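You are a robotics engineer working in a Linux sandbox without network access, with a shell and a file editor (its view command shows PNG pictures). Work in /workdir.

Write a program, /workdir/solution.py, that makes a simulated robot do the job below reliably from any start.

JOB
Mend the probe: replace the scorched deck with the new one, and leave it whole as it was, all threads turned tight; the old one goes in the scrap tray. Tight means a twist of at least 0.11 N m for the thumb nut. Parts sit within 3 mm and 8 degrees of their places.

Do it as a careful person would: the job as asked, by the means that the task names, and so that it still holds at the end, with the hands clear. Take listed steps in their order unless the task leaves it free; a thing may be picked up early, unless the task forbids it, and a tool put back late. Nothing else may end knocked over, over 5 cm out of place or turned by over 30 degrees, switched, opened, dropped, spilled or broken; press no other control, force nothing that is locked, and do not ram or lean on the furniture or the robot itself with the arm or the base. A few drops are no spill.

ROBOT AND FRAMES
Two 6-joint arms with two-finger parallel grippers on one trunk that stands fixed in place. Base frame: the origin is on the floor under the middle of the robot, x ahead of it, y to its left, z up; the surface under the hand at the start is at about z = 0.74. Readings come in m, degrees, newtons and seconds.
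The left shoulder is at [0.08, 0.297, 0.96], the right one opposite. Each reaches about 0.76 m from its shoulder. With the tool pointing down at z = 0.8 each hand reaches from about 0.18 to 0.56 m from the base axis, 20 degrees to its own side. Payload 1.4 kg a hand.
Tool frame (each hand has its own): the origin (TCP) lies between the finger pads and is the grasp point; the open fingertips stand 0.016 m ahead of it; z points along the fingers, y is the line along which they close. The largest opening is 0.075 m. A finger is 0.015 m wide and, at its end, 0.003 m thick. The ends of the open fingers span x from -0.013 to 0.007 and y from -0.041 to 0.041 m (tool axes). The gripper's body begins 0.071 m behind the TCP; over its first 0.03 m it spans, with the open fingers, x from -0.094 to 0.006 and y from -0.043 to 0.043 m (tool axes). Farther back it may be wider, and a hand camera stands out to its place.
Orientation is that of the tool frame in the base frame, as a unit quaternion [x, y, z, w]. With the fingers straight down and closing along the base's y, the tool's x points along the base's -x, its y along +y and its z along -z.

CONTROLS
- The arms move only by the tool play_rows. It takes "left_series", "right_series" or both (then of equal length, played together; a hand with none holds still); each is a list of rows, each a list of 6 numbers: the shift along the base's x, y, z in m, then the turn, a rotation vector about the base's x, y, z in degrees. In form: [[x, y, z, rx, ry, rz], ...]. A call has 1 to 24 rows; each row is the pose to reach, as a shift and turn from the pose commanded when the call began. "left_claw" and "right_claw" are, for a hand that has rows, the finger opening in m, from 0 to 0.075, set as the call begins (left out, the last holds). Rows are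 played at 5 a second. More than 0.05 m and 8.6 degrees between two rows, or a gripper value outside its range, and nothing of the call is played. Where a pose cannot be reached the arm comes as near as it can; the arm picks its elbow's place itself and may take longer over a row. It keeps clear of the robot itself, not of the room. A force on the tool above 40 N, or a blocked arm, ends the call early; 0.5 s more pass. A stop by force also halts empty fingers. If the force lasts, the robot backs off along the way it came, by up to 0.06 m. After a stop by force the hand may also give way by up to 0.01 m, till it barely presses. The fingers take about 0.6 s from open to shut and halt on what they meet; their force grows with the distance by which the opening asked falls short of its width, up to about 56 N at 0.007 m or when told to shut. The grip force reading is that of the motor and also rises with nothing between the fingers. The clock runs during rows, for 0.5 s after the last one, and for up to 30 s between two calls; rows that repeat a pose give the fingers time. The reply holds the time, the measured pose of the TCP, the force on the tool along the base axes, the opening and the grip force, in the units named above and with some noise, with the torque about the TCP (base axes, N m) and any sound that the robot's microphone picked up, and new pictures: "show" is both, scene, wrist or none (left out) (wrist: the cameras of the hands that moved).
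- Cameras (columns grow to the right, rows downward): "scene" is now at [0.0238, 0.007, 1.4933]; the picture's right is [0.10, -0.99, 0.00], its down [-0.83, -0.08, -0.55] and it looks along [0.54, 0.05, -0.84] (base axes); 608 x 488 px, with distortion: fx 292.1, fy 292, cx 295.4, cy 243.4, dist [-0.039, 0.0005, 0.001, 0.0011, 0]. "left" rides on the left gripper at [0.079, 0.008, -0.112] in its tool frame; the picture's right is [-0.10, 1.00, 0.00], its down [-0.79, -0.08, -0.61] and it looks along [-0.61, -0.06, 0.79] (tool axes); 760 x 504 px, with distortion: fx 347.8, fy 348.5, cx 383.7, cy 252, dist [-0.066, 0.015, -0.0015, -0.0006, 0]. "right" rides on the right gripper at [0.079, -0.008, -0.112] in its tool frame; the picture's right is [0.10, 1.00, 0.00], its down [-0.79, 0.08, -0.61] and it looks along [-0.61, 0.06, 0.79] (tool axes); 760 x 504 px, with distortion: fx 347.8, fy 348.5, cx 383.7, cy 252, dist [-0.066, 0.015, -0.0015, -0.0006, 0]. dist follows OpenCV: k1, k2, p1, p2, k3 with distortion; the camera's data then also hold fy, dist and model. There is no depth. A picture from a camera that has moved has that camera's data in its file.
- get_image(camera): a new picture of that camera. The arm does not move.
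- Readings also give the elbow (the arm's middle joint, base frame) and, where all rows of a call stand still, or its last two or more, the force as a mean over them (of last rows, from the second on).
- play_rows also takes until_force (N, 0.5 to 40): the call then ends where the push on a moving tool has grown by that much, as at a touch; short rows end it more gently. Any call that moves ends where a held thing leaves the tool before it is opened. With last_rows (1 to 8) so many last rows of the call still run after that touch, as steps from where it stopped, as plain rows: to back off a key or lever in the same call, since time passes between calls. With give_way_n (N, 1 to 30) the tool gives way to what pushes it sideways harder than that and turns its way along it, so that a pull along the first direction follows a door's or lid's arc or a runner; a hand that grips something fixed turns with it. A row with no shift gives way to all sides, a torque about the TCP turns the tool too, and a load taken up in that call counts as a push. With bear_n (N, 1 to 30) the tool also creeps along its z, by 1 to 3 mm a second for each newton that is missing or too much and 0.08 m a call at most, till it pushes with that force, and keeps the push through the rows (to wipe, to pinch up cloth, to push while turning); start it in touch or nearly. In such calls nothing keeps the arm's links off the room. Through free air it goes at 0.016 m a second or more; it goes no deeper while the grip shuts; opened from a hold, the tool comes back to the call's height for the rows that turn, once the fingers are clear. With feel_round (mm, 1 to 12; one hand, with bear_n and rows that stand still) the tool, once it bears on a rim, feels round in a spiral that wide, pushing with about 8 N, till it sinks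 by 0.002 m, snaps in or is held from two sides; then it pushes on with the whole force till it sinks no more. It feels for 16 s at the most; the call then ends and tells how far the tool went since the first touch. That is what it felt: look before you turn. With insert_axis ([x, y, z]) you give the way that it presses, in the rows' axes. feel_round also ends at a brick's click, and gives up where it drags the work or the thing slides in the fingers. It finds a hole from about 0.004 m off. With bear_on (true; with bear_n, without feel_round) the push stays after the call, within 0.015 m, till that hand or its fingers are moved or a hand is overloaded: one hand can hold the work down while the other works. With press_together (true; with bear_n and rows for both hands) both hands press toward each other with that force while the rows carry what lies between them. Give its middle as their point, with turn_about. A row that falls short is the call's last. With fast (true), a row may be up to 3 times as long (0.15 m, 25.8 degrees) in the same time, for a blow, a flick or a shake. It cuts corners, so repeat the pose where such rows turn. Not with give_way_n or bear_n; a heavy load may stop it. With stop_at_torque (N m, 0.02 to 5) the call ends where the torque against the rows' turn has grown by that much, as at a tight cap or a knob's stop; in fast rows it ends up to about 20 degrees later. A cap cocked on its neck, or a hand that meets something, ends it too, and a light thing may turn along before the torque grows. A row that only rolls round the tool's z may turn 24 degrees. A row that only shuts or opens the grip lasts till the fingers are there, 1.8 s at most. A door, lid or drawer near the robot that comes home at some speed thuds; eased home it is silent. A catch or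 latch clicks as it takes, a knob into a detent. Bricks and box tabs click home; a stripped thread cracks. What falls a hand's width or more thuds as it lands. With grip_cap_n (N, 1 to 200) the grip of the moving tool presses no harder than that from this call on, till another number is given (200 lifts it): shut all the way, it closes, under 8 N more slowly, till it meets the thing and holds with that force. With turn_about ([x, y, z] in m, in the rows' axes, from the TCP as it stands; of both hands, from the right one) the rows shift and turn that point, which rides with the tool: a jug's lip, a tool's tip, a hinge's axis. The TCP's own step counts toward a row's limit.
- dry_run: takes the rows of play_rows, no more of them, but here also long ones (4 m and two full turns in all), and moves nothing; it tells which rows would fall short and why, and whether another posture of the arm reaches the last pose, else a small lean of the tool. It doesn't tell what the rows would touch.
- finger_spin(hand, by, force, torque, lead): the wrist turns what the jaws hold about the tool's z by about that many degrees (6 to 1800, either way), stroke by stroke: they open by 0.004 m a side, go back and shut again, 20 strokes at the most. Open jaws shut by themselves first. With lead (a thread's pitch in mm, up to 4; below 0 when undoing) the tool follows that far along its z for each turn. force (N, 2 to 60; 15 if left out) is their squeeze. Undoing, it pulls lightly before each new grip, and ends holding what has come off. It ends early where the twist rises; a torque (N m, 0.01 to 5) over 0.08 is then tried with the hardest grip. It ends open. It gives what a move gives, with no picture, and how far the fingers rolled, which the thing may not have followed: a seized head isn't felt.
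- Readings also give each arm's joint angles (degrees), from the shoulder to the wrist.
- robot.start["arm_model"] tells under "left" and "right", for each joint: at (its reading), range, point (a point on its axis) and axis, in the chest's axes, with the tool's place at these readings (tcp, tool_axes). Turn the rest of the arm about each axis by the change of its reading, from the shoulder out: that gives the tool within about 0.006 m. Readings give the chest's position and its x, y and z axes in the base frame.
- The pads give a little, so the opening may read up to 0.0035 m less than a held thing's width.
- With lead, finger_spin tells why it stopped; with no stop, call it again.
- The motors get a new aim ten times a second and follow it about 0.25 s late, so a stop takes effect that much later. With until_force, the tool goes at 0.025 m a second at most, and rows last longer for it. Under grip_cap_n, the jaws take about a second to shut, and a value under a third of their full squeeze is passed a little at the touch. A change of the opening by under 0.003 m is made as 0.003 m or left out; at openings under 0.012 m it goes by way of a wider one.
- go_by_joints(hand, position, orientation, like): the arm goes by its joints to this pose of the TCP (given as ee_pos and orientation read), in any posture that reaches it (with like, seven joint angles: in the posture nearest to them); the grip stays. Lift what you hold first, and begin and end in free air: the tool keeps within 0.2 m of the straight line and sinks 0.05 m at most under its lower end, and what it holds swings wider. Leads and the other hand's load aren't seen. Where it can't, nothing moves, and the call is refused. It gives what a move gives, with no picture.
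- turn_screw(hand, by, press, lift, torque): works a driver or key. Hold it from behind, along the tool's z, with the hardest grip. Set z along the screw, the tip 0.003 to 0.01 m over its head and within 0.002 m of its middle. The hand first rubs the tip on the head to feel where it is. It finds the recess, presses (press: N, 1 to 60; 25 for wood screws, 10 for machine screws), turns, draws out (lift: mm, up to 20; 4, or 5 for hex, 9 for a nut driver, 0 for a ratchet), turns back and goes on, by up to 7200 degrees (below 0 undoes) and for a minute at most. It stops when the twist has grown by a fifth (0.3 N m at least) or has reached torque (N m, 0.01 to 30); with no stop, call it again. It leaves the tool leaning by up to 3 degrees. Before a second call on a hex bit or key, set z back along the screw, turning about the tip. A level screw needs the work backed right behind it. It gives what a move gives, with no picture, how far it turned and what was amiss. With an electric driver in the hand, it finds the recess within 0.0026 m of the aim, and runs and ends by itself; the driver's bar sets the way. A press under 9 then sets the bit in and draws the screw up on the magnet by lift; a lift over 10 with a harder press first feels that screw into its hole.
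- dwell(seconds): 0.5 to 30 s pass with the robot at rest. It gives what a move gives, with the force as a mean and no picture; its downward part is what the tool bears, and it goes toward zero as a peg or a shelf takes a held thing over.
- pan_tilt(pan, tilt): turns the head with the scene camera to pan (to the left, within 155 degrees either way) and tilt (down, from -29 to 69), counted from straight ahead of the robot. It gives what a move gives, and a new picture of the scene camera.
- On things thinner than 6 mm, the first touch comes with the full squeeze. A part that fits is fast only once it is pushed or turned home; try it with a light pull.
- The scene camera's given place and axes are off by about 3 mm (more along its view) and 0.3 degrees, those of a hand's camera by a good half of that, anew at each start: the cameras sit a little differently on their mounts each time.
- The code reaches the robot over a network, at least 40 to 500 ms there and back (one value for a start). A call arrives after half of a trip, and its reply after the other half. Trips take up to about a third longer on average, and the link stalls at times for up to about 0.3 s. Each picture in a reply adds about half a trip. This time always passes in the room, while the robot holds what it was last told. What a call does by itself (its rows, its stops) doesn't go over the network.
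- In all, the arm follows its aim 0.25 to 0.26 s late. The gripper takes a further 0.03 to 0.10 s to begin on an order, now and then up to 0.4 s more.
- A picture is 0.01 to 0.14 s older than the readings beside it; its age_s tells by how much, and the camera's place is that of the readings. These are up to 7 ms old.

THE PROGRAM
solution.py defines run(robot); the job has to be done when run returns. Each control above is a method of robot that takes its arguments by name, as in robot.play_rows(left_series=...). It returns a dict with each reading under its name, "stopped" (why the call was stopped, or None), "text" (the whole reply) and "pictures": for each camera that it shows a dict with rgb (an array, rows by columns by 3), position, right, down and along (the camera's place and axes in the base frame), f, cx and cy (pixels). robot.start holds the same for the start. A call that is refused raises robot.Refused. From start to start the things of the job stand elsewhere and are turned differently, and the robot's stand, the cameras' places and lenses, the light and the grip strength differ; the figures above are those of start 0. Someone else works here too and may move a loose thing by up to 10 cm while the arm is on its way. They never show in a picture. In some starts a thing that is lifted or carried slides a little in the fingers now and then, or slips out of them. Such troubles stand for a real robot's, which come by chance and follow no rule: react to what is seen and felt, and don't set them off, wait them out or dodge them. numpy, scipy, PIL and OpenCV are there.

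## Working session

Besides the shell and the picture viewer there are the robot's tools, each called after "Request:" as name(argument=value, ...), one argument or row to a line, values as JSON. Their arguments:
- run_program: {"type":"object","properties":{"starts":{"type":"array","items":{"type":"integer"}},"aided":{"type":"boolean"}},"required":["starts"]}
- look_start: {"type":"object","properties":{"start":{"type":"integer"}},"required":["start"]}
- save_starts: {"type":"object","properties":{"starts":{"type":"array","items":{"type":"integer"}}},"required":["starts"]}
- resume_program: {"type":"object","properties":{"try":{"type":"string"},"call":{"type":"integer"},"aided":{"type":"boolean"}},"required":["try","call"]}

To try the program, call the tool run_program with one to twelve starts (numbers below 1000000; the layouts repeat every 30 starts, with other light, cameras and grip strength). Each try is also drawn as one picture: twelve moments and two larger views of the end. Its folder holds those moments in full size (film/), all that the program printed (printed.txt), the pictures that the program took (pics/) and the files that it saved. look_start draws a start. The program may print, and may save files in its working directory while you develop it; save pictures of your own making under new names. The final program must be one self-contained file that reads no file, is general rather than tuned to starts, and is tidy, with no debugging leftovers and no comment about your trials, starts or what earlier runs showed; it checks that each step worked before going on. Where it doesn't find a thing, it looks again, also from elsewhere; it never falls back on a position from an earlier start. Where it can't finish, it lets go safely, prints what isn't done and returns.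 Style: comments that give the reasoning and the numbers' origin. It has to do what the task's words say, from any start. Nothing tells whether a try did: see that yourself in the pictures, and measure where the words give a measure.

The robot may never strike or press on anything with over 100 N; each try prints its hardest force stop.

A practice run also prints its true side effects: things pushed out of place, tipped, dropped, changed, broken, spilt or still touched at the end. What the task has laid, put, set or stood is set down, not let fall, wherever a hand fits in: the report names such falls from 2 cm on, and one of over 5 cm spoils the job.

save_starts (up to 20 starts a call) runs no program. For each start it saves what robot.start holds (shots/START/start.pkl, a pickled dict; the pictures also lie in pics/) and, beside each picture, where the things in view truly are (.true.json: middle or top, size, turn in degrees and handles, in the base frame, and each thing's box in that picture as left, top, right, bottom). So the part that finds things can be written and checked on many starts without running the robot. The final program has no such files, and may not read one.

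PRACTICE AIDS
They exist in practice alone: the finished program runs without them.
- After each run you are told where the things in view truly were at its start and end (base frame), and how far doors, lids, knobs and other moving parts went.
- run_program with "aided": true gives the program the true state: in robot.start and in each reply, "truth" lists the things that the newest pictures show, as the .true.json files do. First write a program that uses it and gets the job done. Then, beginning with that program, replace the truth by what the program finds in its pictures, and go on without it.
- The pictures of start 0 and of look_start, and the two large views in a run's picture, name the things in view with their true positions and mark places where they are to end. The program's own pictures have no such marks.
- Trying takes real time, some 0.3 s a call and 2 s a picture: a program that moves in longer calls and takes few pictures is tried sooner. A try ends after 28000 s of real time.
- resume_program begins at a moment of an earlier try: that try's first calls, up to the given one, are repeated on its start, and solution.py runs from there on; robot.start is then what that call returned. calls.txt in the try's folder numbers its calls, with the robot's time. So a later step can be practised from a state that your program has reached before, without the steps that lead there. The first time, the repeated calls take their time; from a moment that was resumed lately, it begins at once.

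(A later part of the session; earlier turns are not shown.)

```bash
cd /workdir && grep -n -B22 -A26 "left the tool" runs/026_start16/log.txt | cut -c1-190 | grep -v twist
```

```text
246-[172 365]     #151 probe [ 289.4 -118.1  739.4] d [ 0.2 -0.2 -0.6] tilt 0.0 yaw -0 good 0.88 share 0.55 | true err [ 3. -3. -1.] yaw 153 tilt 0
247-[172 365]    off [-0.73  0.43  1.91]
248-[173 366]    slide 117 [0.39 1.04 0.44] [ 1.  -0.7 -0.7]
249-[174 368]    slide 97 [ 0.19 -0.28 -0.5 ] [1.2 1.2 0.5]
250-[175 369]    slide 87 [0.43 0.31 1.07] [0.9 0.6 1.4]
251-[176 370]    slide 73 [ 0.55 -0.01  0.02] [-0.1  0.3  1.4]
252-[177 371]    slide 58 [0.4  0.03 0.8 ] [0.4 0.  0.4]
253-[178 373]    slide 42 [ 0.18  0.61 -0.71] [ 1.  -0.1  1.6]
254-[179 374]    slide 27 [0.3  0.73 2.21] [-0.1 -0.3  6.5]
255-[181 378]     #152 locate new deck [ 288.3 -118.4  769.8] d [-1.5 -1.1  0.6] tilt 0.1 yaw -65 good 0.82 share 1.00 | true err [ 2. -4. -0.] yaw 89 tilt 0
256-[181 378]     #153 keyed new deck [ 288.3 -118.4  769.9] d [-1.5 -1.1  0.7] tilt 0.1 yaw -65 good 0.83 share 1.00 | true err [ 2. -4. -0.] yaw 89 tilt 0
257-[181 378] STEP 15 put on the camera deck wall 479
258-[181 378] PICK camera deck right 0 0 [ 364.45 -203.89  738.74] cost 1.0
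259-[183 382]     #154 locate camera deck [ 365.1 -205.6  738.6] d [ 0.6 -1.7 -0.1] tilt 0.2 yaw -85 good 0.97 share 1.00 | true err [ 4. -6. -1.] yaw 89 tilt 0
260-[183 382]     #155 keyed camera deck [ 365.1 -205.6  738.6] d [ 0.6 -1.7 -0.1] tilt 0.3 yaw -85 good 0.92 share 1.00 | true err [ 4. -6. -1.] yaw 89 tilt 0
261-[184 384]     #156 locate camera deck [ 364.7 -205.5  738.5] d [-0.3  0.1 -0.1] tilt 0.3 yaw 0 good 0.91 share 1.00 | true err [ 4. -6. -2.] yaw 174 tilt 0
262-[184 384]     #157 keyed camera deck [ 364.8 -205.5  738.5] d [-0.3  0.1 -0.1] tilt 0.4 yaw -85 good 0.86 share 1.00 | true err [ 4. -6. -2.] yaw 89 tilt 0
263-[187 388]     #158 locate camera deck [ 364.5 -204.8  738.7] d [-0.2  0.8  0.2] tilt 0.4 yaw -85 good 0.93 share 1.00 | true err [ 3. -5. -1.] yaw 89 tilt 0
264-[187 388]     #159 keyed camera deck [ 364.5 -204.8  738.7] d [-0.2  0.8  0.2] tilt 0.4 yaw -85 good 0.86 share 1.00 | true err [ 3. -5. -1.] yaw 89 tilt 0
265-[188 390]    shut camera deck [ 0.75  1.11 -0.62] 0.049
266-[188 390]     #160 held camera deck [ 364.6 -205.6  739. ] d [ 0.7 -1.2  0.1] tilt 0.5 yaw -84 good 0.85 share 0.81 | true err [ 4. -5. -1.] yaw 89 tilt 0
267-[188 390] ON camera deck
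268:[189 394]    !! ['heard: thud', 'stopped in row 6 (right hand): the held thing left the tool; the commanded pose is now the measured one'] stopped in row 6 (right hand): the held thing l
269:[189 394] TROUBLE the right arm was stopped: stopped in row 6 (right hand): the held thing left the tool; the commanded pose is now the measured one
270-[193 399]     #161 locate camera deck [ 362.8 -209.9  739. ] d [ 0.6 -2.  -1. ] tilt 0.1 yaw -84 good 0.98 share 1.00 | true err [ 5. -8. -1.] yaw 87 tilt 0
271-[193 399]     #162 keyed camera deck [ 362.8 -209.9  738.9] d [ 0.6 -2.  -1.1] tilt 0.1 yaw -82 good 0.97 share 1.00 | true err [ 5. -8. -1.] yaw 89 tilt 0
272-[193 399] PICK camera deck right 0 0 [ 362.82 -209.93  738.94] cost 1.1
273-[194 402]     #163 locate camera deck [ 362.2 -207.9  738.7] d [-0.6  2.  -0.3] tilt 0.1 yaw -82 good 0.96 share 1.00 | true err [ 4. -6. -1.] yaw 89 tilt 0
274-[194 402]     #164 keyed camera deck [ 362.2 -207.9  738.6] d [-0.6  2.  -0.3] tilt 0.2 yaw -82 good 0.92 share 1.00 | true err [ 4. -6. -1.] yaw 89 tilt 0
275-[195 404]     #165 locate camera deck [ 361.8 -206.7  738.6] d [-0.4  1.3 -0.1] tilt 0.3 yaw -82 good 0.92 share 1.00 | true err [ 4. -5. -1.] yaw 89 tilt 0
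276-[195 404]     #166 keyed camera deck [ 361.8 -206.7  738.6] d [-0.4  1.2 -0.1] tilt 0.4 yaw -82 good 0.88 share 1.00 | true err [ 4. -5. -1.] yaw 89 tilt 0
277-[200 411]     #167 locate camera deck [ 361.3 -206.2  738.8] d [-0.5  0.6  0.2] tilt 0.4 yaw -82 good 0.92 share 1.00 | true err [ 3. -4. -1.] yaw 89 tilt 0
278-[200 411]     #168 keyed camera deck [ 361.3 -206.2  738.8] d [-0.5  0.5  0.2] tilt 0.4 yaw -81 good 0.88 share 1.00 | true err [ 3. -4. -1.] yaw 90 tilt 0
279-[201 413]    shut camera deck [-1.14  0.69 -0.02] 0.049
280-[201 413]     #169 held camera deck [ 361.4 -207.3  739.3] d [ 0.2 -0.6  0.1] tilt 0.5 yaw -81 good 0.87 share 0.83 | true err [ 2. -4. -1.] yaw 90 tilt 0
281-[201 413] ON camera deck
282-[203 417]     #170 held camera deck [ 289.  -118.6  883.8] d [ 0.  0. -0.] tilt 0.1 yaw -65 good 0.90 share 0.83 | true err [ 4. -4.  1.] yaw 89 tilt 0
283-[203 417]     #171 probe [ 290.7 -118.1  739.5] d [ 1.3  0.  -0.5] tilt 0.2 yaw -0 good 0.81 share 0.83 | true err [ 5. -3. -1.] yaw 153 tilt 0
284-[205 420]     #172 held camera deck [ 290.2 -118.2  866.4] d [-0. -0. -0.] tilt 0.3 yaw -65 good 0.90 share 0.83 | true err [ 5. -4.  0.] yaw 89 tilt 0
285-[205 420]     #173 probe [ 291.3 -117.9  739.3] d [ 0.6  0.1 -0.7] tilt 0.2 yaw 0 good 0.85 share 0.76 | true err [ 5. -3. -1.] yaw 153 tilt 0
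286-[205 420]    off [-1.16 -0.29  2.44]
287-[211 429]     #174 held camera deck [ 292.2 -117.5  866.2] d [ 0.  0. -0.] tilt 0.1 yaw -65 good 0.87 share 0.83 | true err [ 5. -3.  0.] yaw 89 tilt 0
288-[211 429]     #175 probe [ 290.9 -118.2  739.4] d [-0.4 -0.3 -0.6] tilt 0.3 yaw 0 good 0.83 share 0.80 | true err [ 5. -3. -1.] yaw 153 tilt 0
289-[211 429]    off [1.22 0.73 2.17]
290-[215 435]     #176 held camera deck [ 290.4 -119.   865.8] d [-0. -0.  0.] tilt 0.5 yaw -65 good 0.91 share 0.83 | true err [ 4. -4.  1.] yaw 89 tilt 0
291-[215 435]     #177 probe [ 291.1 -118.1  739.3] d [ 0.2  0.1 -0.7] tilt 0.2 yaw -0 good 0.83 share 0.75 | true err [ 5. -3. -1.] yaw 153 tilt 0
292-[215 435]    off [-0.72 -0.87  1.79]
293-[216 436]    slide 117 [-0.26 -0.04 -2.37] [-0.3  0.  -0.2]
294-[217 438]    slide 97 [-0.84  1.12 -2.26] [2.4 1.7 0.1]
295-[218 439]    slide 87 [-0.35  0.18 -0.6 ] [-0.1  0.2  0.7]
--
506-[420 806]     #287 nut [ 344.5 -197.9  818.6] d [0.  0.1 1.4] tilt 1.4 yaw 0 good 1.00 share 1.00 
507-[420 806]    RISE 1.37
517-[434 827]     #288 lid [ 340.5 -199.   819.9] d [-4.2  0.2  2.6] tilt 4.5 yaw -0 good 0.25 share 0.93 | true err [-0.  3. 14.] yaw -176 tilt 12
527-[451 856]     #289 lid [ 369.  -213.2  815.2] d [-0.2  1.1 -0.2] tilt 0.7 yaw -0 good 0.06 share 0.96 | true err [ 26. -13.  14.] yaw -177 tilt 13
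528:[457 864]    !! ['stopped in row 4 (right hand): the held thing left the tool; the commanded pose is now the measured one'] stopped in row 4 (right hand): the held thing left the tool; t
529:[460 869] TROUBLE the right arm was stopped: stopped in row 4 (right hand): the held thing left the tool; the commanded pose is now the measured one
530-[467 882]     #290 locate probe [ 338.8 -175.2  738.9] d [-3.1 28.4 -1.1] tilt 0.0 yaw -0 good 0.92 share 1.00 | true err [ 5. -7. -1.] yaw -178 tilt 0
531-[469 888]     #291 lid [ 336.7 -172.4  738.9] d [-2.1  2.9  0. ] tilt 0.3 yaw 0 good 0.89 share 0.97 | true err [ 3. -4. -1.] yaw -178 tilt 0
532-[469 888]     #292 nut [ 337.  -172.2  740.7] d [0.2 0.1 1.8] tilt 0.3 yaw 0 good 1.00 share 1.00 
533-[469 888]    RISE 1.80
534-[470 889]     #293 lid [ 336.7 -172.5  738.8] d [-0.1 -0.2 -1.2] tilt 0.3 yaw 0 good 0.86 share 0.94 | true err [ 3. -5. -1.] yaw -178 tilt 0
535-[470 889]     #294 nut [ 336.9 -172.3  740.4] d [0.1 0.2 1.5] tilt 0.3 yaw 0 good 1.00 share 1.00 
536-[470 889]    RISE 1.52
537-[472 892]     #295 lid [ 337.  -173.1  739.1] d [ 0.3 -0.6 -0.9] tilt 0.2 yaw 0 good 0.91 share 0.88 | true err [ 3. -5. -1.] yaw -178 tilt 0
538-[472 892]     #296 nut [ 337.2 -172.8  740.4] d [0.1 0.2 1.3] tilt 0.2 yaw 0 good 0.96 share 1.00 
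539-[472 892]    RISE 1.33
540-[473 894]    shut probe [ 0.9  -0.88  1.63] 0.0224
541-[473 894]     #297 held probe [ 336.7 -172.5  739.4] d [-0.1 -0.1 -0.8] tilt 0.4 yaw -22 good 0.88 share 0.89 | true err [ 3. -4. -1.] yaw 160 tilt 0
542-[474 897]     #298 held probe [ 329.5 -176.5  836.3] d [-0.2  0.2 -0.1] tilt 1.7 yaw -22 good 0.99 share 0.89 | true err [ 2. -7.  0.] yaw 160 tilt 1
543-[475 898]     #299 held probe [ 343.9 -210.5  838.3] d [-0.  0. -0.] tilt 1.5 yaw -28 good 0.95 share 0.89 | true err [ 2. -9.  0.] yaw 161 tilt 1
544-[481 912] TROUBLE the other hand does not get to the base
545-[487 923]     #300 held probe [ 328.6 -174.   744.6] d [ 0.1 -0.5  0.1] tilt 1.8 yaw -22 good 0.91 share 0.89 | true err [ 2. -6.  1.] yaw 160 tilt 2
546-[488 924]    down [-5.76 -1.73 -0.69] [-2.8  0.6  8.7]
547-[490 927]     #301 locate probe [ 327.  -173.9  739.4] d [-1.5  0.8  0.1] tilt 0.3 yaw -22 good 0.90 share 1.00 | true err [ 2. -5. -1.] yaw 160 tilt 0
548-[492 930]     #302 lid [ 327.7 -173.3  738.9] d [ 0.7  0.6 -0.5] tilt 0.2 yaw 0 good 0.89 share 0.97 | true err [ 3. -4. -1.] yaw -178 tilt 0
549-[492 930]     #303 nut [ 327.9 -173.1  740.7] d [0.2 0.2 1.7] tilt 0.2 yaw 0 good 1.00 share 1.00 
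550-[492 930]    RISE 1.75
551-[493 931]     #304 lid [ 327.9 -173.6  739.2] d [ 0.2 -0.4 -0.8] tilt 0.3 yaw 0 good 0.88 share 0.94 | true err [ 3. -5. -1.] yaw -178 tilt 0
552-[493 931]     #305 nut [ 328.1 -173.4  740.6] d [0.1 0.2 1.4] tilt 0.3 yaw 0 good 1.00 share 1.00 
553-[493 931]    RISE 1.45
554-[495 934]     #306 lid [ 327.8 -173.3  739.3] d [-0.2  0.3 -0.7] tilt 0.3 yaw 0 good 0.89 share 0.88 | true err [ 3. -4. -1.] yaw -178 tilt 0
555-[495 934]     #307 nut [ 327.9 -173.1  740.7] d [0.1 0.2 1.3] tilt 0.3 yaw 0 good 1.00 share 1.00 
```

```bash
cd /workdir && awk '/STEP 22/{f=1} f' runs/026_start16/log.txt | head -75 | cut -c1-200; cat dev/cl.py
```

```text
[365 706] STEP 22 tighten the nut wall 859
[367 709]     #269 lid [ 287.2 -119.1  740.2] d [ 0.3 -0.8  0.2] tilt 0.0 yaw 0 good 0.91 share 0.97 | true err [ 3. -3.  0.] yaw 160 tilt 0
[367 709]     #270 nut [ 287.1 -119.5  740.9] d [-0.1 -0.4  0.8] tilt 0.0 yaw 0 good 0.94 share 1.00 
[367 709]    RISE 0.76
[368 710]     #271 lid [ 287.9 -119.4  740.3] d [ 0.7 -0.4  0.3] tilt 0.1 yaw 0 good 0.92 share 0.93 | true err [ 4. -3.  0.] yaw 160 tilt 0
[368 710]     #272 nut [ 287.8 -119.8  741. ] d [-0.1 -0.4  0.7] tilt 0.1 yaw 0 good 0.96 share 1.00 
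[368 710]    RISE 0.72
[370 713]     #273 lid [ 287.7 -119.8  740.4] d [-0.3 -0.3  0.4] tilt 0.1 yaw 0 good 0.92 share 0.88 | true err [ 4. -4.  0.] yaw 160 tilt 0
[370 713]     #274 nut [ 287.6 -120.2  741.3] d [-0.1 -0.4  0.9] tilt 0.1 yaw 0 good 0.96 share 1.00 
[370 713]    RISE 0.93
[371 715]    shut probe [-0.32 -0.36  0.33] 0.0224
[371 715]     #275 held probe [ 287.5 -119.7  740.7] d [0.4 0.6 1. ] tilt 0.6 yaw -0 good 0.94 share 0.88 | true err [ 3. -4.  1.] yaw 160 tilt 0
[372 718]     #276 held probe [ 284.2 -124.1  838.3] d [-0.1  0.2  0.3] tilt 2.1 yaw 0 good 0.97 share 0.89 | true err [ 2. -6.  2.] yaw 160 tilt 2
[373 720]     #277 held probe [ 346.5 -208.   838. ] d [-0.   0.1 -0.4] tilt 1.1 yaw -22 good 0.95 share 0.88 | true err [ 2. -6.  0.] yaw 159 tilt 1
[375 728]     #278 base [ 348.5 -203.6  832.2] d [ 2.   4.5 -5.9] tilt 2.1 yaw -22 good 0.77 share 1.00 | true err [ 5. -2. -6.] yaw 159 tilt 1
[376 730]     #279 base [ 351.1 -201.9  833.1] d [2.6 1.6 0.9] tilt 2.2 yaw -22 good 0.70 share 0.88 | true err [ 6.  0. -5.] yaw 159 tilt 1
[377 732]     #280 base [ 351.4 -202.1  834. ] d [ 0.3 -0.2  0.9] tilt 2.2 yaw -22 good 0.72 share 0.64 | true err [ 6. -1. -4.] yaw 159 tilt 1
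[378 733]     #281 base [ 351.5 -201.3  835.3] d [0.1 0.8 1.3] tilt 4.3 yaw -22 good 0.62 share 0.50 | true err [ 6. -0. -3.] yaw 159 tilt 1
[379 736]    helper shut 0.057
[380 737]    twist -24 0.035 [0.02 0.02 0.05] [-0.05 -0.04 -0.02] lag 0.62 [-0.32  0.57 -2.  ] [(0.901, 179.0), (0.959, 110.0)]
[381 739]    twist -48 0.030 [0.   0.07 0.01] [ 0.06 -0.06 -0.05] lag 0.69 [-0.69  0.78 -3.66] [(0.901, 179.0), (0.959, 110.0)]
[382 741]    twist -72 0.030 [0.03 0.05 0.05] [-0.02 -0.03 -0.01] lag 0.66 [-0.87  1.2  -3.88] [(0.901, 179.0), (0.959, 110.0)]
[383 742]    twist -96 0.025 [0.07 0.05 0.03] [-0.01 -0.1  -0.02] lag 0.42 [-1.2   1.04 -4.28] [(0.901, 179.0), (0.959, 110.0)]
[384 744]    twist -120 0.030 [-0.07  0.03  0.07] [0.13 0.01 0.01] lag 0.36 [-0.81  1.63 -4.3 ] [(0.901, 179.0), (0.959, 110.0)]
[385 746]    twist -144 0.015 [-0.02  0.02  0.03] [ 0.1  -0.01  0.  ] lag 0.55 [ 1.39  2.14 -5.47] [(0.901, 179.0), (0.959, 110.0)]
[386 748]    twist -168 0.040 [0.02 0.08 0.07] [ 0.02 -0.1  -0.01] lag 0.50 [ 1.2   2.3  -5.59] [(0.901, 179.0), (0.959, 110.0)]
[387 749]    twist -192 0.030 [0.01 0.01 0.05] [ 0.06  0.01 -0.01] lag 0.52 [ 0.72  1.89 -5.88] [(0.901, 179.0), (0.959, 110.0)]
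[388 751]    twist -216 -0.010 [0.05 0.03 0.  ] [ 0.02 -0.09  0.02] lag 0.50 [ 0.03  1.31 -5.99] [(0.901, 179.0), (0.959, 110.0)]
[390 755]     #282 lid [ 345.2 -200.7  824.6] d [-1.2  7.5 -7.5] tilt 3.0 yaw 0 good 0.93 share 0.90 | true err [ 1. -3.  2.] yaw -178 tilt 3
[390 755]     #283 nut [ 345.2 -200.8  825. ] d [-0.1 -0.1  0.4] tilt 3.0 yaw 0 good 1.00 share 1.00 
[390 755]    RISE 0.44
[393 760]    twist -24 0.070 [-0.03  0.12  0.07] [ 0.05 -0.17 -0.07] lag 0.52 [ 0.68 -0.15 -0.39] [(0.887, 178.0), (0.944, -105.0)]
[394 762]    twist -48 0.050 [-0.03  0.1   0.05] [ 0.07 -0.22 -0.05] lag 0.91 [ 1.15 -0.02 -1.42] [(0.887, 178.0), (0.944, -105.0)]
[395 764]    twist -72 0.055 [0.03 0.14 0.05] [ 0.07 -0.18 -0.06] lag 1.04 [ 1.75 -0.1  -1.72] [(0.887, 178.0), (0.944, -105.0)]
[396 765]    twist -96 0.025 [0.02 0.06 0.04] [ 0.07 -0.17 -0.01] lag 0.69 [ 2.08 -1.04 -1.97] [(0.887, 178.0), (0.944, -105.0)]
[397 767]    twist -120 0.040 [-0.01  0.03  0.04] [ 0.03 -0.16 -0.04] lag 0.81 [ 3.21 -1.79 -2.06] [(0.887, 178.0), (0.944, -105.0)]
[398 769]    twist -144 0.010 [-0.12  0.1   0.03] [ 0.15 -0.09  0.01] lag 0.98 [ 4.06 -3.85 -2.76] [(0.887, 178.0), (0.944, -105.0)]
[399 770]    twist -168 0.035 [-0.1   0.15  0.07] [ 0.2  -0.14  0.  ] lag 0.61 [ 3.48 -4.85 -3.16] [(0.887, 178.0), (0.944, -105.0)]
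[400 772]    twist -192 0.020 [-0.08  0.21  0.07] [ 0.06 -0.24  0.03] lag 0.37 [ 2.14 -5.   -3.27] [(0.887, 178.0), (0.944, -105.0)]
[401 774]    twist -216 0.055 [-0.05  0.16  0.06] [ 0.02 -0.13 -0.05] lag 0.90 [-0.59 -4.76 -3.43] [(0.887, 178.0), (0.944, -105.0)]
[403 778]     #284 lid [ 344.7 -199.4  821. ] d [ 2.2  9.3 -0.2] tilt 0.8 yaw 0 good 0.86 share 0.88 | true err [ 4. -4. -0.] yaw -178 tilt 1
[403 778]     #285 nut [ 344.5 -199.4  822.1] d [-0.2  0.   1.2] tilt 0.8 yaw 0 good 1.00 share 1.00 
[403 778]    RISE 1.16
[410 788]    twist -24 0.015 [0.03 0.   0.01] [-0.02 -0.07 -0.02] lag -32.36 [ 0.14 -4.01 10.63] [(0.883, 178.0), (0.94, 38.0)]
[411 790]    twist -48 0.005 [ 0.02 -0.05  0.02] [-0.04 -0.06  0.01] lag -30.82 [-0.07  0.25 10.56] [(0.883, 178.0), (0.94, 38.0)]
[412 792]    twist -72 0.025 [-0.01  0.02  0.02] [ 0.   -0.02 -0.03] lag -30.05 [-1.53 -1.21 11.25] [(0.883, 178.0), (0.94, 38.0)]
[413 793]    twist -96 0.035 [-0.01  0.    0.04] [-0.03 -0.02 -0.03] lag -30.44 [ 1.76  1.08 11.25] [(0.883, 178.0), (0.94, 38.0)]
[414 795]    twist -120 0.010 [-0.01 -0.01  0.05] [-0.03 -0.05  0.03] lag -30.76 [ 0.37 -0.07 10.63] [(0.883, 178.0), (0.94, 38.0)]
[415 797]    twist -144 0.025 [-0.02  0.01  0.02] [-0.01 -0.06 -0.03] lag -31.69 [ 0.49  0.91 11.55] [(0.883, 178.0), (0.94, 38.0)]
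[416 799]    twist -168 0.025 [-0.01  0.01  0.01] [ 0.01 -0.03 -0.04] lag -33.32 [ 1.38  1.21 12.14] [(0.883, 178.0), (0.94, 38.0)]
[417 800]    twist -192 0.020 [-0.05 -0.01  0.02] [ 0.   -0.05 -0.02] lag -34.95 [ 2.28 -1.26 12.95] [(0.883, 178.0), (0.94, 38.0)]
[418 801]    twist -216 -0.005 [-0.01 -0.02 -0.01] [-0.03 -0.01  0.  ] lag -13.05 [ 2.2  -2.58 12.35] [(0.883, 178.0), (0.94, 38.0)]
[420 806]     #286 lid [ 344.5 -198.   817.3] d [ -7.4   3.7 -16.1] tilt 1.4 yaw 0 good 0.92 share 0.98 | true err [ 3. -5.  0.] yaw -178 tilt 1
[420 806]     #287 nut [ 344.5 -197.9  818.6] d [0.  0.1 1.4] tilt 1.4 yaw 0 good 1.00 share 1.00 
[420 806]    RISE 1.37
[423 810]    twist -24 0.045 [0.   0.09 0.07] [ 0.06 -0.15 -0.02] lag 7.87 [ 0.12 -0.32 -0.08] [(0.879, 178.0), (0.936, 38.0)]
[424 811]    twist -48 0.080 [0.   0.09 0.11] [ 0.05 -0.04 -0.05] lag 30.33 [ 0.13 -0.34 -0.07] [(0.879, 178.0), (0.936, 38.0)]
[425 812]    twist -72 0.080 [0.02 0.01 0.11] [ 0.05 -0.04 -0.05] lag 51.88 [ 0.12 -0.32 -0.07] [(0.879, 178.0), (0.936, 38.0)]
[426 813]    twist -96 0.070 [-0.01  0.04  0.07] [ 0.09 -0.03 -0.07] lag 72.92 [ 0.13 -0.35  0.02] [(0.879, 178.0), (0.936, 38.0)]
[427 814]    twist -120 0.040 [-0.01  0.03  0.07] [ 0.03 -0.03 -0.01] lag 93.89 [ 0.21 -0.35  0.02] [(0.879, 178.0), (0.936, 38.0)]
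[428 815]    twist -144 0.070 [0.01 0.01 0.08] [ 0.02 -0.03 -0.06] lag 115.07 [ 0.21 -0.35  0.02] [(0.879, 178.0), (0.936, 38.0)]
[429 816]    twist -168 0.060 [-0.01 -0.01  0.06] [ 0.06 -0.01 -0.06] lag 136.82 [ 0.24 -0.34 -0.01] [(0.879, 178.0), (0.936, 38.0)]
[430 817]    twist -192 0.080 [ 0.02 -0.01  0.08] [ 0.04 -0.03 -0.08] lag 159.46 [ 0.22 -0.33 -0.01] [(0.879, 178.0), (0.936, 38.0)]
[431 818]    twist -216 0.055 [-0.01  0.    0.08] [ 0.08 -0.01 -0.03] lag 183.48 [ 0.22 -0.33 -0.01] [(0.879, 178.0), (0.936, 38.0)]
[434 827]     #288 lid [ 340.5 -199.   819.9] d [-4.2  0.2  2.6] tilt 4.5 yaw -0 good 0.25 share 0.93 | true err [-0.  3. 14.] yaw -176 tilt 12
[441 838]    twist -24 0.035 [ 0.01 -0.04  0.04] [ 0.09  0.01 -0.03] lag 0.80 [-3.08 -3.62 -1.77] [(0.875, 176.0), (0.931, 20.0)]
[442 840]    twist -48 0.015 [-0.04 -0.08  0.02] [ 0.09  0.   -0.01] lag 0.99 [-5.18 -3.08 -2.5 ] [(0.875, 176.0), (0.931, 20.0)]
[443 842]    twist -72 0.025 [0.   0.01 0.  ] [ 0.1   0.02 -0.05] lag 1.06 [-5.79 -3.07 -2.81] [(0.875, 176.0), (0.931, 20.0)]
[444 843]    twist -96 0.020 [-0.02 -0.03  0.01] [-0.01  0.   -0.03] lag 1.19 [-4.81 -3.44 -2.03] [(0.875, 176.0), (0.931, 20.0)]
[445 845]    twist -120 0.050 [-0.01  0.06  0.04] [ 0.06 -0.02 -0.06] lag 1.10 [-4.39 -2.98 -2.96] [(0.875, 176.0), (0.931, 20.0)]
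[446 847]    twist -144 0.050 [-0.03  0.03  0.07] [ 0.06  0.01 -0.03] lag 1.21 [-3.92 -2.36 -2.72] [(0.875, 176.0), (0.931, 20.0)]
[447 848]    twist -168 0.005 [-0.05  0.04  0.01] [ 0.02 -0.03  0.  ] lag 1.22 [-4.46 -2.41 -2.65] [(0.875, 176.0), (0.931, 20.0)]
[448 850]    twist -192 0.025 [-0.01  0.05  0.03] [ 0.03  0.04 -0.02] lag 1.36 [-4.63 -1.82 -2.  ] [(0.875, 176.0), (0.931, 20.0)]
[449 852]    twist -216 0.015 [0.04 0.01 0.03] [0.06 0.02 0.  ] lag 1.52 [-3.59 -1.45 -2.22] [(0.875, 176.0), (0.931, 20.0)]
[451 856]     #289 lid [ 369.  -213.2  815.2] d [-0.2  1.1 -0.2] tilt 0.7 yaw -0 good 0.06 share 0.96 | true err [ 26. -13.  14.] yaw -177 tilt 13
import pickle,sys,numpy as np
f=open('/workdir/runs/%s/calls.pkl'%sys.argv[1],'rb');a,b=int(sys.argv[2]),int(sys.argv[3])
while True:
    try: c,n,kw,r=pickle.load(f)
    except EOFError: break
    if a<=c<=b:
        print(c,n[:5],[k[0]+str(len(v)) for k,v in kw.items() if 'series' in k],*['%s %s %s F%s o%.3f'%(s[0],np.delete(r[s+'_joint angles'],2).round().astype(int),r[s+'_ee_pos'],np.round(r[s+'_force']).astype(int),r[s+'_opening']) for s in ('left','right')])
```

```bash
cd /workdir && python3 dev/cl.py 026_start16 372 425; python3 dev/cl.py 026_start16 475 483
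```

```text
372 play_ ['r10'] l [-40   4  99  76  90   0] [0.2543, 0.4594, 0.9827] F[ 0 -1  0] o0.075 r [ 47   4 103  76  88 -97] [0.282, -0.1206, 0.9685] F[ 0 -1 -4] o0.022
373 play_ ['r7'] l [-40   4  99  76  90   0] [0.2544, 0.4594, 0.9827] F[0 0 1] o0.075 r [ 26   6 101  75  88 -97] [0.3439, -0.2061, 0.9686] F[-3 -2 -5] o0.022
374 play_ ['l23'] l [ 60  27 143 -69  90   0] [0.2956, -0.1076, 0.8794] F[0 0 1] o0.075 r [ 26   6 101  75  88 -97] [0.3442, -0.2061, 0.9688] F[-3  0 -5] o0.022
375 play_ ['l5'] l [ 60  34 133 -66  89   1] [0.3117, -0.1418, 0.8661] F[-1  1  2] o0.075 r [ 26   6 101  75  88 -97] [0.3443, -0.2061, 0.9689] F[-2  0 -5] o0.022
376 play_ ['l4'] l [ 60  38 126 -62  90   0] [0.3268, -0.1626, 0.8564] F[0 2 1] o0.075 r [ 26   6 101  75  88 -97] [0.3446, -0.2063, 0.9689] F[-2 -1 -4] o0.022
377 play_ ['l4'] l [ 60  42 119 -59  90  -1] [0.3405, -0.1841, 0.8512] F[-1  0  1] o0.075 r [ 26   6 101  75  88 -97] [0.3446, -0.2063, 0.969] F[-2 -1 -4] o0.022
378 play_ ['l3'] l [ 60  44 115 -57  90  -1] [0.3484, -0.1968, 0.8484] F[-1  1  1] o0.075 r [ 26   6 101  75  88 -97] [0.3447, -0.2063, 0.969] F[-1 -1 -4] o0.022
379 play_ ['l6'] l [ 60  44 114 -56  89  -1] [0.3484, -0.1958, 0.8467] F[-1  1  1] o0.057 r [ 26   6 101  75  88 -97] [0.345, -0.2062, 0.9691] F[-1 -1 -4] o0.022
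380 play_ ['r5'] l [ 60  44 114 -56  89  -1] [0.3477, -0.1953, 0.8442] F[-1  1  0] o0.057 r [ 26   9  97  75  88 -73] [0.3432, -0.2049, 0.9667] F[ 0  0 -2] o0.022
381 play_ ['r5'] l [ 60  44 114 -55  89  -1] [0.347, -0.1945, 0.8429] F[-1  0  0] o0.057 r [ 24  13  93  75  88 -51] [0.3428, -0.2039, 0.9654] F[-2  0 -4] o0.022
382 play_ ['r5'] l [ 60  44 114 -55  89  -1] [0.3471, -0.1944, 0.8428] F[0 1 0] o0.057 r [ 22  16  90  76  88 -29] [0.343, -0.2027, 0.9656] F[-2 -1 -4] o0.022
383 play_ ['r5'] l [ 60  44 114 -55  89  -1] [0.3472, -0.1943, 0.8426] F[0 0 1] o0.057 r [19 17 88 76 88 -8] [0.3434, -0.2023, 0.9656] F[-2  0 -3] o0.022
384 play_ ['r5'] l [ 60  44 114 -55  89  -1] [0.3474, -0.1943, 0.8428] F[0 0 0] o0.057 r [16 17 88 76 88 13] [0.3448, -0.2013, 0.966] F[-2  1 -3] o0.022
385 play_ ['r5'] l [ 60  44 114 -55  89  -1] [0.3482, -0.1937, 0.8417] F[-1  1  1] o0.057 r [13 16 90 76 88 34] [0.348, -0.2008, 0.9652] F[ 2  1 -2] o0.022
386 play_ ['r5'] l [ 60  44 114 -55  89  -1] [0.3482, -0.1938, 0.8417] F[0 0 1] o0.057 r [11 14 93 75 88 56] [0.3488, -0.2009, 0.9653] F[ 2  1 -3] o0.022
387 play_ ['r5'] l [ 60  44 114 -55  89  -1] [0.3481, -0.1939, 0.8417] F[0 0 0] o0.057 r [10 10 98 74 88 78] [0.349, -0.2019, 0.9651] F[ 2  2 -3] o0.022
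388 play_ ['r5'] l [ 60  44 114 -55  89  -1] [0.3477, -0.1942, 0.8418] F[0 0 1] o0.057 r [ 10   6 102  74  88 102] [0.3486, -0.2032, 0.9649] F[ 3  1 -2] o0.022
389 play_ ['r3'] l [ 60  44 114 -53  89  -1] [0.3458, -0.1907, 0.8336] F[0 0 0] o0.057 r [ 10   6 102  74  88 102] [0.3483, -0.203, 0.9646] F[0 0 0] o0.043
390 play_ ['r11'] l [ 60  44 114 -53  89  -1] [0.3457, -0.1905, 0.833] F[0 2 0] o0.057 r [ 26   5 102  74  88 -97] [0.3448, -0.2036, 0.9683] F[3 1 1] o0.043
391 play_ ['r3'] l [ 60  44 114 -53  89  -1] [0.3457, -0.1903, 0.8327] F[0 1 0] o0.057 r [ 28   5 104  72  88 -96] [0.3402, -0.1982, 0.9575] F[1 0 1] o0.043
392 play_ ['r5'] l [ 60  44 114 -53  89  -1] [0.3456, -0.1903, 0.8326] F[-2  0  0] o0.057 r [ 27   5 104  72  88 -95] [0.3403, -0.1983, 0.9576] F[ 0 -1  0] o0.022
393 play_ ['r5'] l [ 60  44 114 -53  89  -2] [0.3459, -0.1899, 0.8321] F[ 0  1 -1] o0.057 r [ 27  10  99  72  89 -72] [0.3405, -0.1978, 0.9573] F[-1 -1  1] o0.022
394 play_ ['r5'] l [ 60  44 114 -52  89  -2] [0.3451, -0.1899, 0.8314] F[ 0 -1  0] o0.057 r [ 26  13  95  73  89 -50] [0.341, -0.1969, 0.9566] F[-1 -1  1] o0.022
395 play_ ['r5'] l [ 60  44 114 -52  89  -2] [0.3444, -0.1901, 0.8312] F[0 0 0] o0.057 r [ 23  16  92  73  88 -28] [0.342, -0.1962, 0.9567] F[-2  0 -1] o0.022
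396 play_ ['r5'] l [ 60  44 115 -52  89  -2] [0.3436, -0.1905, 0.8308] F[-1  1  0] o0.057 r [20 17 90 73 89 -7] [0.3431, -0.1965, 0.9569] F[-1  0 -1] o0.022
397 play_ ['r5'] l [ 60  44 115 -52  89  -2] [0.3435, -0.1906, 0.8308] F[0 1 0] o0.057 r [17 17 90 73 89 14] [0.3452, -0.1969, 0.9572] F[ 2 -1  1] o0.022
398 play_ ['r5'] l [ 60  44 115 -53  89  -2] [0.3439, -0.1902, 0.8307] F[-1 -1  0] o0.057 r [14 15 92 73 89 35] [0.3471, -0.1989, 0.9568] F[3 1 1] o0.022
399 play_ ['r5'] l [ 60  44 115 -52  89  -2] [0.3441, -0.19, 0.8306] F[-1  0  0] o0.057 r [12 13 96 72 90 57] [0.3475, -0.2002, 0.9566] F[3 0 1] o0.022
400 play_ ['r5'] l [ 60  44 115 -52  89  -2] [0.3448, -0.1895, 0.8306] F[-1  1  1] o0.057 r [ 11   9 100  72  90  80] [0.3468, -0.2009, 0.9566] F[4 0 0] o0.022
401 play_ ['r5'] l [ 60  44 115 -53  89  -2] [0.3449, -0.1894, 0.8305] F[-1  2 -1] o0.057 r [ 11   5 105  72  90 104] [0.3443, -0.2014, 0.9564] F[2 0 0] o0.022
402 play_ ['r3'] l [ 60  44 115 -53  89  -2] [0.3448, -0.1894, 0.8304] F[0 0 0] o0.057 r [ 11   5 105  72  90 104] [0.3442, -0.2017, 0.9561] F[-1 -1 -1] o0.043
403 play_ ['r11'] l [ 60  44 115 -52  89  -2] [0.3448, -0.1893, 0.8298] F[0 1 0] o0.057 r [ 27  11  97  73  89 -61] [0.3416, -0.1981, 0.9602] F[3 3 0] o0.043
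404 play_ ['r3'] l [ 60  44 115 -52  89  -2] [0.3448, -0.1892, 0.8296] F[-1 -1  0] o0.057 r [ 27  11  97  73  89 -61] [0.3414, -0.1977, 0.96] F[2 1 0] o0.043
405 play_ ['r2'] l [ 60  44 115 -52  89  -2] [0.3448, -0.1891, 0.8295] F[ 0 -1  0] o0.057 r [ 27  10  97  73  88 -61] [0.3415, -0.1969, 0.9624] F[ 2 -1  0] o0.043
406 play_ ['r3'] l [ 60  45 115 -52  89  -2] [0.3448, -0.189, 0.8293] F[0 1 0] o0.057 r [ 27  10  96  73  88 -62] [0.3422, -0.1961, 0.9637] F[3 0 1] o0.043
407 play_ ['r3'] l [ 60  45 115 -52  89  -2] [0.3447, -0.1887, 0.8293] F[0 0 0] o0.057 r [ 27  10  97  73  88 -61] [0.3417, -0.1961, 0.9643] F[3 0 1] o0.043
408 play_ ['r3'] l [ 60  45 115 -52  89  -1] [0.3447, -0.1886, 0.8291] F[-1  0 -1] o0.057 r [ 27  10  97  73  88 -61] [0.3417, -0.1965, 0.9625] F[-1 -1  0] o0.043
409 play_ ['r9'] l [ 60  45 115 -52  89  -1] [0.3449, -0.1885, 0.8285] F[-1  0  0] o0.057 r [ 24  13  91  75  89 -30] [0.3413, -0.1956, 0.9746] F[-1  0  0] o0.000
410 play_ ['r4'] l [ 60  45 115 -52  89  -1] [0.3449, -0.1884, 0.8283] F[0 0 0] o0.057 r [ 24  14  88  79  89 -39] [0.3412, -0.1999, 0.9851] F[-2 -1 -1] o0.000
411 play_ ['r5'] l [ 60  45 115 -52  89  -1] [0.3449, -0.1883, 0.8281] F[0 0 0] o0.057 r [ 22  16  85  80  89 -18] [0.3415, -0.195, 0.9855] F[-1  0  0] o0.000
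412 play_ ['r5'] l [ 60  45 115 -52  89  -1] [0.3448, -0.1882, 0.8277] F[ 0  0 -1] o0.057 r [19 17 84 80 89  3] [0.3409, -0.1959, 0.9866] F[-2 -1 -1] o0.000
413 play_ ['r5'] l [ 60  45 115 -52  89  -1] [0.3447, -0.1881, 0.8275] F[-1  0 -1] o0.057 r [17 17 84 80 89 24] [0.3452, -0.1934, 0.987] F[1 1 0] o0.000
414 play_ ['r5'] l [ 60  45 115 -52  89  -1] [0.3447, -0.1879, 0.8273] F[0 1 0] o0.057 r [14 15 87 80 89 46] [0.3448, -0.1947, 0.9867] F[2 0 0] o0.000
415 play_ ['r5'] l [ 60  45 115 -52  89  -1] [0.345, -0.1876, 0.8272] F[-1  0  1] o0.057 r [12 11 90 80 89 68] [0.3458, -0.1941, 0.9878] F[1 0 1] o0.000
416 play_ ['r5'] l [ 60  45 115 -52  89  -1] [0.345, -0.1875, 0.827] F[-1  1  1] o0.057 r [12  8 94 79 89 91] [0.3472, -0.1945, 0.9884] F[2 1 1] o0.000
417 play_ ['r5'] l [ 60  45 115 -52  89  -1] [0.345, -0.1874, 0.8268] F[0 1 0] o0.057 r [ 12   4  98  79  89 116] [0.3482, -0.1977, 0.989] F[2 1 2] o0.000
418 play_ ['r5'] l [ 60  45 115 -52  89  -1] [0.345, -0.1874, 0.8267] F[ 0  0 -1] o0.057 r [ 11   4  99  79  89 118] [0.3481, -0.1991, 0.9884] F[0 2 0] o0.000
419 play_ ['r4'] l [ 60  45 115 -52  89  -1] [0.3449, -0.1874, 0.8263] F[0 0 0] o0.057 r [ 11   4  99  79  89 118] [0.3477, -0.1984, 0.9885] F[1 0 1] o0.043
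420 play_ ['r11'] l [ 60  45 115 -52  89  -1] [0.3448, -0.1873, 0.826] F[0 1 0] o0.057 r [ 28   5 100  76  89 -94] [0.3405, -0.1954, 0.9756] F[2 0 1] o0.043
421 play_ ['r5'] l [ 60  45 115 -52  89  -1] [0.3448, -0.1872, 0.8258] F[ 0  1 -1] o0.057 r [ 28   6 105  70  89 -94] [0.3405, -0.1956, 0.9492] F[0 0 1] o0.043
422 play_ ['r5'] l [ 60  45 115 -52  89  -1] [0.3447, -0.1872, 0.8256] F[-1  0  0] o0.057 r [ 28   6 105  70  89 -94] [0.3399, -0.1954, 0.9495] F[1 0 0] o0.023
423 play_ ['r5'] l [ 60  45 115 -52  89  -2] [0.3446, -0.1873, 0.8255] F[0 0 0] o0.057 r [ 28   9 102  71  89 -78] [0.3397, -0.1953, 0.9495] F[-2 -2  0] o0.023
424 play_ ['r5'] l [ 60  45 115 -52  89  -2] [0.3446, -0.1873, 0.8255] F[-1  1  0] o0.057 r [ 28   9 102  71  89 -78] [0.3397, -0.1953, 0.9495] F[-1 -1 -1] o0.023
425 play_ ['r5'] l [ 60  45 115 -52  89  -2] [0.3446, -0.1873, 0.8255] F[-1  0  1] o0.057 r [ 28   9 102  71  89 -78] [0.3397, -0.1953, 0.9495] F[-1 -1 -1] o0.023
475 play_ ['r3'] l [-42  13  99  76  91  -2] [0.2465, 0.4747, 0.9493] F[2 2 0] o0.075 r [ 26   6 100  76  88 -97] [0.3423, -0.2062, 0.9688] F[ 0  0 -4] o0.022
476 play_ ['l24'] l [ 60  24 144 -61  90   0] [0.2872, -0.0919, 0.8595] F[0 2 2] o0.075 r [ 26   6 100  76  88 -97] [0.3426, -0.2062, 0.9693] F[-1  0 -5] o0.022
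477 play_ ['l1'] l [ 60  28 144 -65  90   0] [0.2884, -0.0909, 0.8432] F[ 0 -2  2] o0.075 r [ 26   6 100  76  88 -97] [0.3427, -0.2061, 0.9694] F[-1  0 -4] o0.022
478 play_ ['l6'] l [ 60  35 134 -62  89   1] [0.3019, -0.1276, 0.831] F[0 1 2] o0.075 r [ 26   6 100  76  88 -97] [0.3428, -0.2061, 0.9696] F[ 0  1 -5] o0.022
479 play_ ['r3'] l [ 60  35 134 -62  89   1] [0.3019, -0.1277, 0.8311] F[0 2 1] o0.075 r [ 26   6 100  76  88 -97] [0.3417, -0.2053, 0.9681] F[ 1  0 -4] o0.022
480 play_ ['l4'] l [ 60  36 134 -58  89   1] [0.2982, -0.116, 0.8071] F[0 1 0] o0.075 r [ 26   6 100  76  88 -97] [0.3417, -0.2053, 0.968] F[-1  0 -3] o0.022
481 play_ ['l6'] l [ 59  18 157 -56  88   0] [0.2492, -0.0209, 0.8171] F[ 2 -1 -4] o0.075 r [ 26   6 100  76  88 -97] [0.3417, -0.2053, 0.9679] F[-1  0 -3] o0.022
482 dwell [] l [ 59  18 157 -56  88   0] [0.2497, -0.0204, 0.817] F[ 1 -2 -2] o0.075 r [ 26   6 100  76  88 -97] [0.3416, -0.2054, 0.9678] F[-1  0 -4] o0.022
483 play_ ['l4'] l [ 58  -2 149 -22  89  -2] [0.2501, -0.0094, 0.8734] F[-1  2 -1] o0.075 r [ 26   6 100  76  88 -97] [0.3416, -0.2054, 0.9677] F[ 0  0 -3] o0.022
```

```bash
cd /workdir && for s in 0 19 3; do awk '/STEP 22/{f=1} f' runs/026_start$s/log.txt | grep -E "base|twist -24 |twist -216|lid|RISE|helper" | cut -c1-175 | tail -n +7; echo; done
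```

```text
[407 746]     #294 base [346.6 215.8 839.7] d [0.9 4.2 4.4] tilt 2.5 yaw 3 good 0.79 share 1.00 | true err [4. 3. 5.] yaw 117 tilt 2
[408 748]     #295 base [347.8 215.5 840.5] d [ 1.2 -0.3  0.8] tilt 2.5 yaw 3 good 0.80 share 0.91 | true err [4. 3. 5.] yaw 117 tilt 2
[409 750]     #296 base [348.2 215.4 840.7] d [ 0.4 -0.1  0.2] tilt 2.5 yaw 3 good 0.73 share 0.71 | true err [4. 2. 6.] yaw 117 tilt 2
[410 751]     #297 base [348.1 215.5 841. ] d [-0.1  0.   0.3] tilt 2.4 yaw 3 good 0.66 share 0.56 | true err [4. 2. 6.] yaw 117 tilt 2
[411 753]    helper shut 0.0572
[412 755]    twist -24 0.030 [0.02 0.13 0.09] [-0.07 -0.13  0.03] lag -0.80 [-1.72 -0.21 -4.57] [(0.898, -114.0), (0.955, -14.0)]
[420 768]    twist -216 0.015 [0.01 0.1  0.02] [-0.05 -0.12 -0.01] lag -0.48 [-0.6  -0.97 -6.43] [(0.898, -114.0), (0.955, -14.0)]
[422 772]     #298 lid [345.2 205.2 819.1] d [-0.8 -2.8 -9.8] tilt 2.3 yaw -0 good 0.94 share 0.93 | true err [ 3. -3.  1.] yaw 114 tilt 3
[422 772]    RISE 1.32
[425 776]    twist -24 0.045 [0.02 0.09 0.08] [-0.13 -0.05 -0.01] lag -0.74 [-0.37 -0.92 -1.74] [(0.881, -114.0), (0.939, 130.0)]
[433 789]    twist -216 0.085 [0.01 0.15 0.1 ] [-0.13 -0.17 -0.07] lag -1.00 [-0.81 -2.07 -2.92] [(0.881, -114.0), (0.939, 130.0)]
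[435 793]     #300 lid [344.6 202.9 814.5] d [-2.5  2.3 -1.7] tilt 0.8 yaw 0 good 0.94 share 0.89 | true err [ 5. -1.  0.] yaw 113 tilt 1
[435 793]    RISE 0.13
[438 798]    twist -24 0.110 [0.02 0.1  0.14] [-0.18 -0.1  -0.08] lag -1.51 [ 0.06 -0.62 -1.32] [(0.877, -113.0), (0.934, -87.0)]

[356 658]     #277 base [348.5 209.4 821.9] d [  4.3  -7.  -14.9] tilt 4.4 yaw 26 good 0.82 share 1.00 | true err [  5.  -3. -15.] yaw 54 tilt 2
[357 661]     #278 base [352.2 207.9 824. ] d [ 3.6 -1.6  2.2] tilt 4.4 yaw 26 good 0.83 share 0.90 | true err [  8.  -4. -14.] yaw 54 tilt 2
[358 662]     #279 base [353.1 207.4 825.6] d [ 0.9 -0.5  1.6] tilt 4.6 yaw 26 good 0.72 share 0.68 | true err [  9.  -5. -12.] yaw 54 tilt 2
[359 664]     #280 base [353.5 206.8 827.9] d [ 0.5 -0.6  2.2] tilt 6.4 yaw 26 good 0.62 share 0.55 | true err [ 10.  -5. -10.] yaw 54 tilt 2
[360 666]    helper shut 0.0576
[361 667]    twist -24 0.030 [0.09 0.16 0.04] [-0.15 -0.13 -0.02] lag -0.71 [-2.98  1.37 -3.12] [(0.901, -28.0), (0.959, -27.0)]
[369 680]    twist -216 0.035 [0.04 0.19 0.05] [-0.02 -0.25 -0.02] lag -0.52 [-1.66 -0.07 -5.45] [(0.901, -28.0), (0.959, -27.0)]
[371 684]     #281 lid [342.5 211.5 821.2] d [ -1.   -2.3 -10. ] tilt 2.6 yaw -0 good 0.88 share 0.92 | true err [1. 3. 0.] yaw 28 tilt 3
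[371 684]    RISE 1.41
[374 689]    twist -24 0.025 [0.   0.1  0.06] [-0.15 -0.01  0.01] lag -0.53 [-0.66 -0.02 -1.13] [(0.885, -28.0), (0.943, 117.0)]
[382 701]    twist -216 0.045 [0.05 0.21 0.05] [-0.19 -0.2  -0.04] lag -0.26 [-1.21 -1.59 -1.72] [(0.885, -28.0), (0.943, 117.0)]
[384 705]     #283 lid [340.8 210.2 816.7] d [-1.5  2.6 -2.8] tilt 1.2 yaw 0 good 0.89 share 0.90 | true err [ 3.  4. -1.] yaw 28 tilt 1
[384 705]    RISE 0.99
[387 710]    twist -24 0.045 [0.04 0.09 0.07] [-0.23 -0.07 -0.02] lag -0.81 [-0.64  0.17 -0.73] [(0.88, -28.0), (0.938, -98.0)]
[395 723]    twist -216 0.050 [0.06 0.2  0.04] [-0.18 -0.18 -0.06] lag -0.80 [-3.28 -2.8  -1.93] [(0.88, -28.0), (0.938, -98.0)]
[397 727]     #285 lid [337.1 209.6 812.7] d [ 2.4  3.2 -2.1] tilt 1.3 yaw -0 good 0.86 share 0.90 | true err [ 2.  3. -1.] yaw 27 tilt 1
[397 727]    RISE 0.46
[400 732]    twist -24 0.055 [0.02 0.06 0.07] [-0.12 -0.04 -0.04] lag -1.23 [ 0.71 -0.25 -0.41] [(0.877, -27.0), (0.933, 45.0)]

[415 798]     #315 base [330.4 223.2 839.8] d [-15.   10.6   2.2] tilt 2.5 yaw -1 good 0.79 share 1.00 | true err [-10.   6.   4.] yaw 132 tilt 2
[416 800]     #316 base [330.1 223.  840.5] d [-0.3 -0.1  0.7] tilt 2.5 yaw -1 good 0.76 share 0.88 | true err [-10.   6.   4.] yaw 132 tilt 2
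[417 802]     #317 base [329.1 222.3 841.2] d [-1.  -0.8  0.7] tilt 3.1 yaw -1 good 0.61 share 0.67 | true err [-11.   5.   5.] yaw 132 tilt 2
[418 803]     #318 base [328.6 222.3 841.6] d [-0.5 -0.   0.3] tilt 3.1 yaw -1 good 0.65 share 0.52 | true err [-11.   5.   5.] yaw 132 tilt 2
[419 805]    helper shut 0.0568
[420 807]    twist -24 0.030 [-0.04 -0.02  0.05] [-0.06  0.05 -0.01] lag -0.57 [-1.82  1.24 -3.75] [(0.9, -133.0), (0.957, -21.0)]
[428 820]    twist -216 0.040 [0.02 0.13 0.04] [-0.04 -0.21 -0.04] lag -0.42 [ 0.46 -0.35 -5.07] [(0.9, -133.0), (0.957, -21.0)]
[430 824]     #319 lid [344.6 207.2 822.4] d [ -1.3  -2.4 -10. ] tilt 2.8 yaw -0 good 0.84 share 0.92 | true err [ 7. -6.  1.] yaw 132 tilt 3
[430 824]    RISE 1.04
[433 828]    twist -24 0.015 [-0.02 -0.1   0.04] [-0.1   0.14  0.01] lag -0.16 [-0.29  0.36 -1.33] [(0.884, -132.0), (0.942, 124.0)]
[441 841]    twist -216 0.085 [0.04 0.16 0.09] [-0.17 -0.17 -0.08] lag -0.86 [-0.89 -1.08 -1.88] [(0.884, -132.0), (0.942, 124.0)]
[443 845]     #321 lid [343.5 207.  819.1] d [-3.2  4.2 -1.5] tilt 1.5 yaw 0 good 0.87 share 0.91 | true err [ 8. -3.  1.] yaw 132 tilt 1
[443 845]    RISE 0.18
[446 849]    twist -24 0.110 [0.01 0.1  0.14] [-0.12 -0.11 -0.08] lag -1.37 [ 0.42 -0.63 -0.83] [(0.881, -132.0), (0.938, -91.0)]
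```

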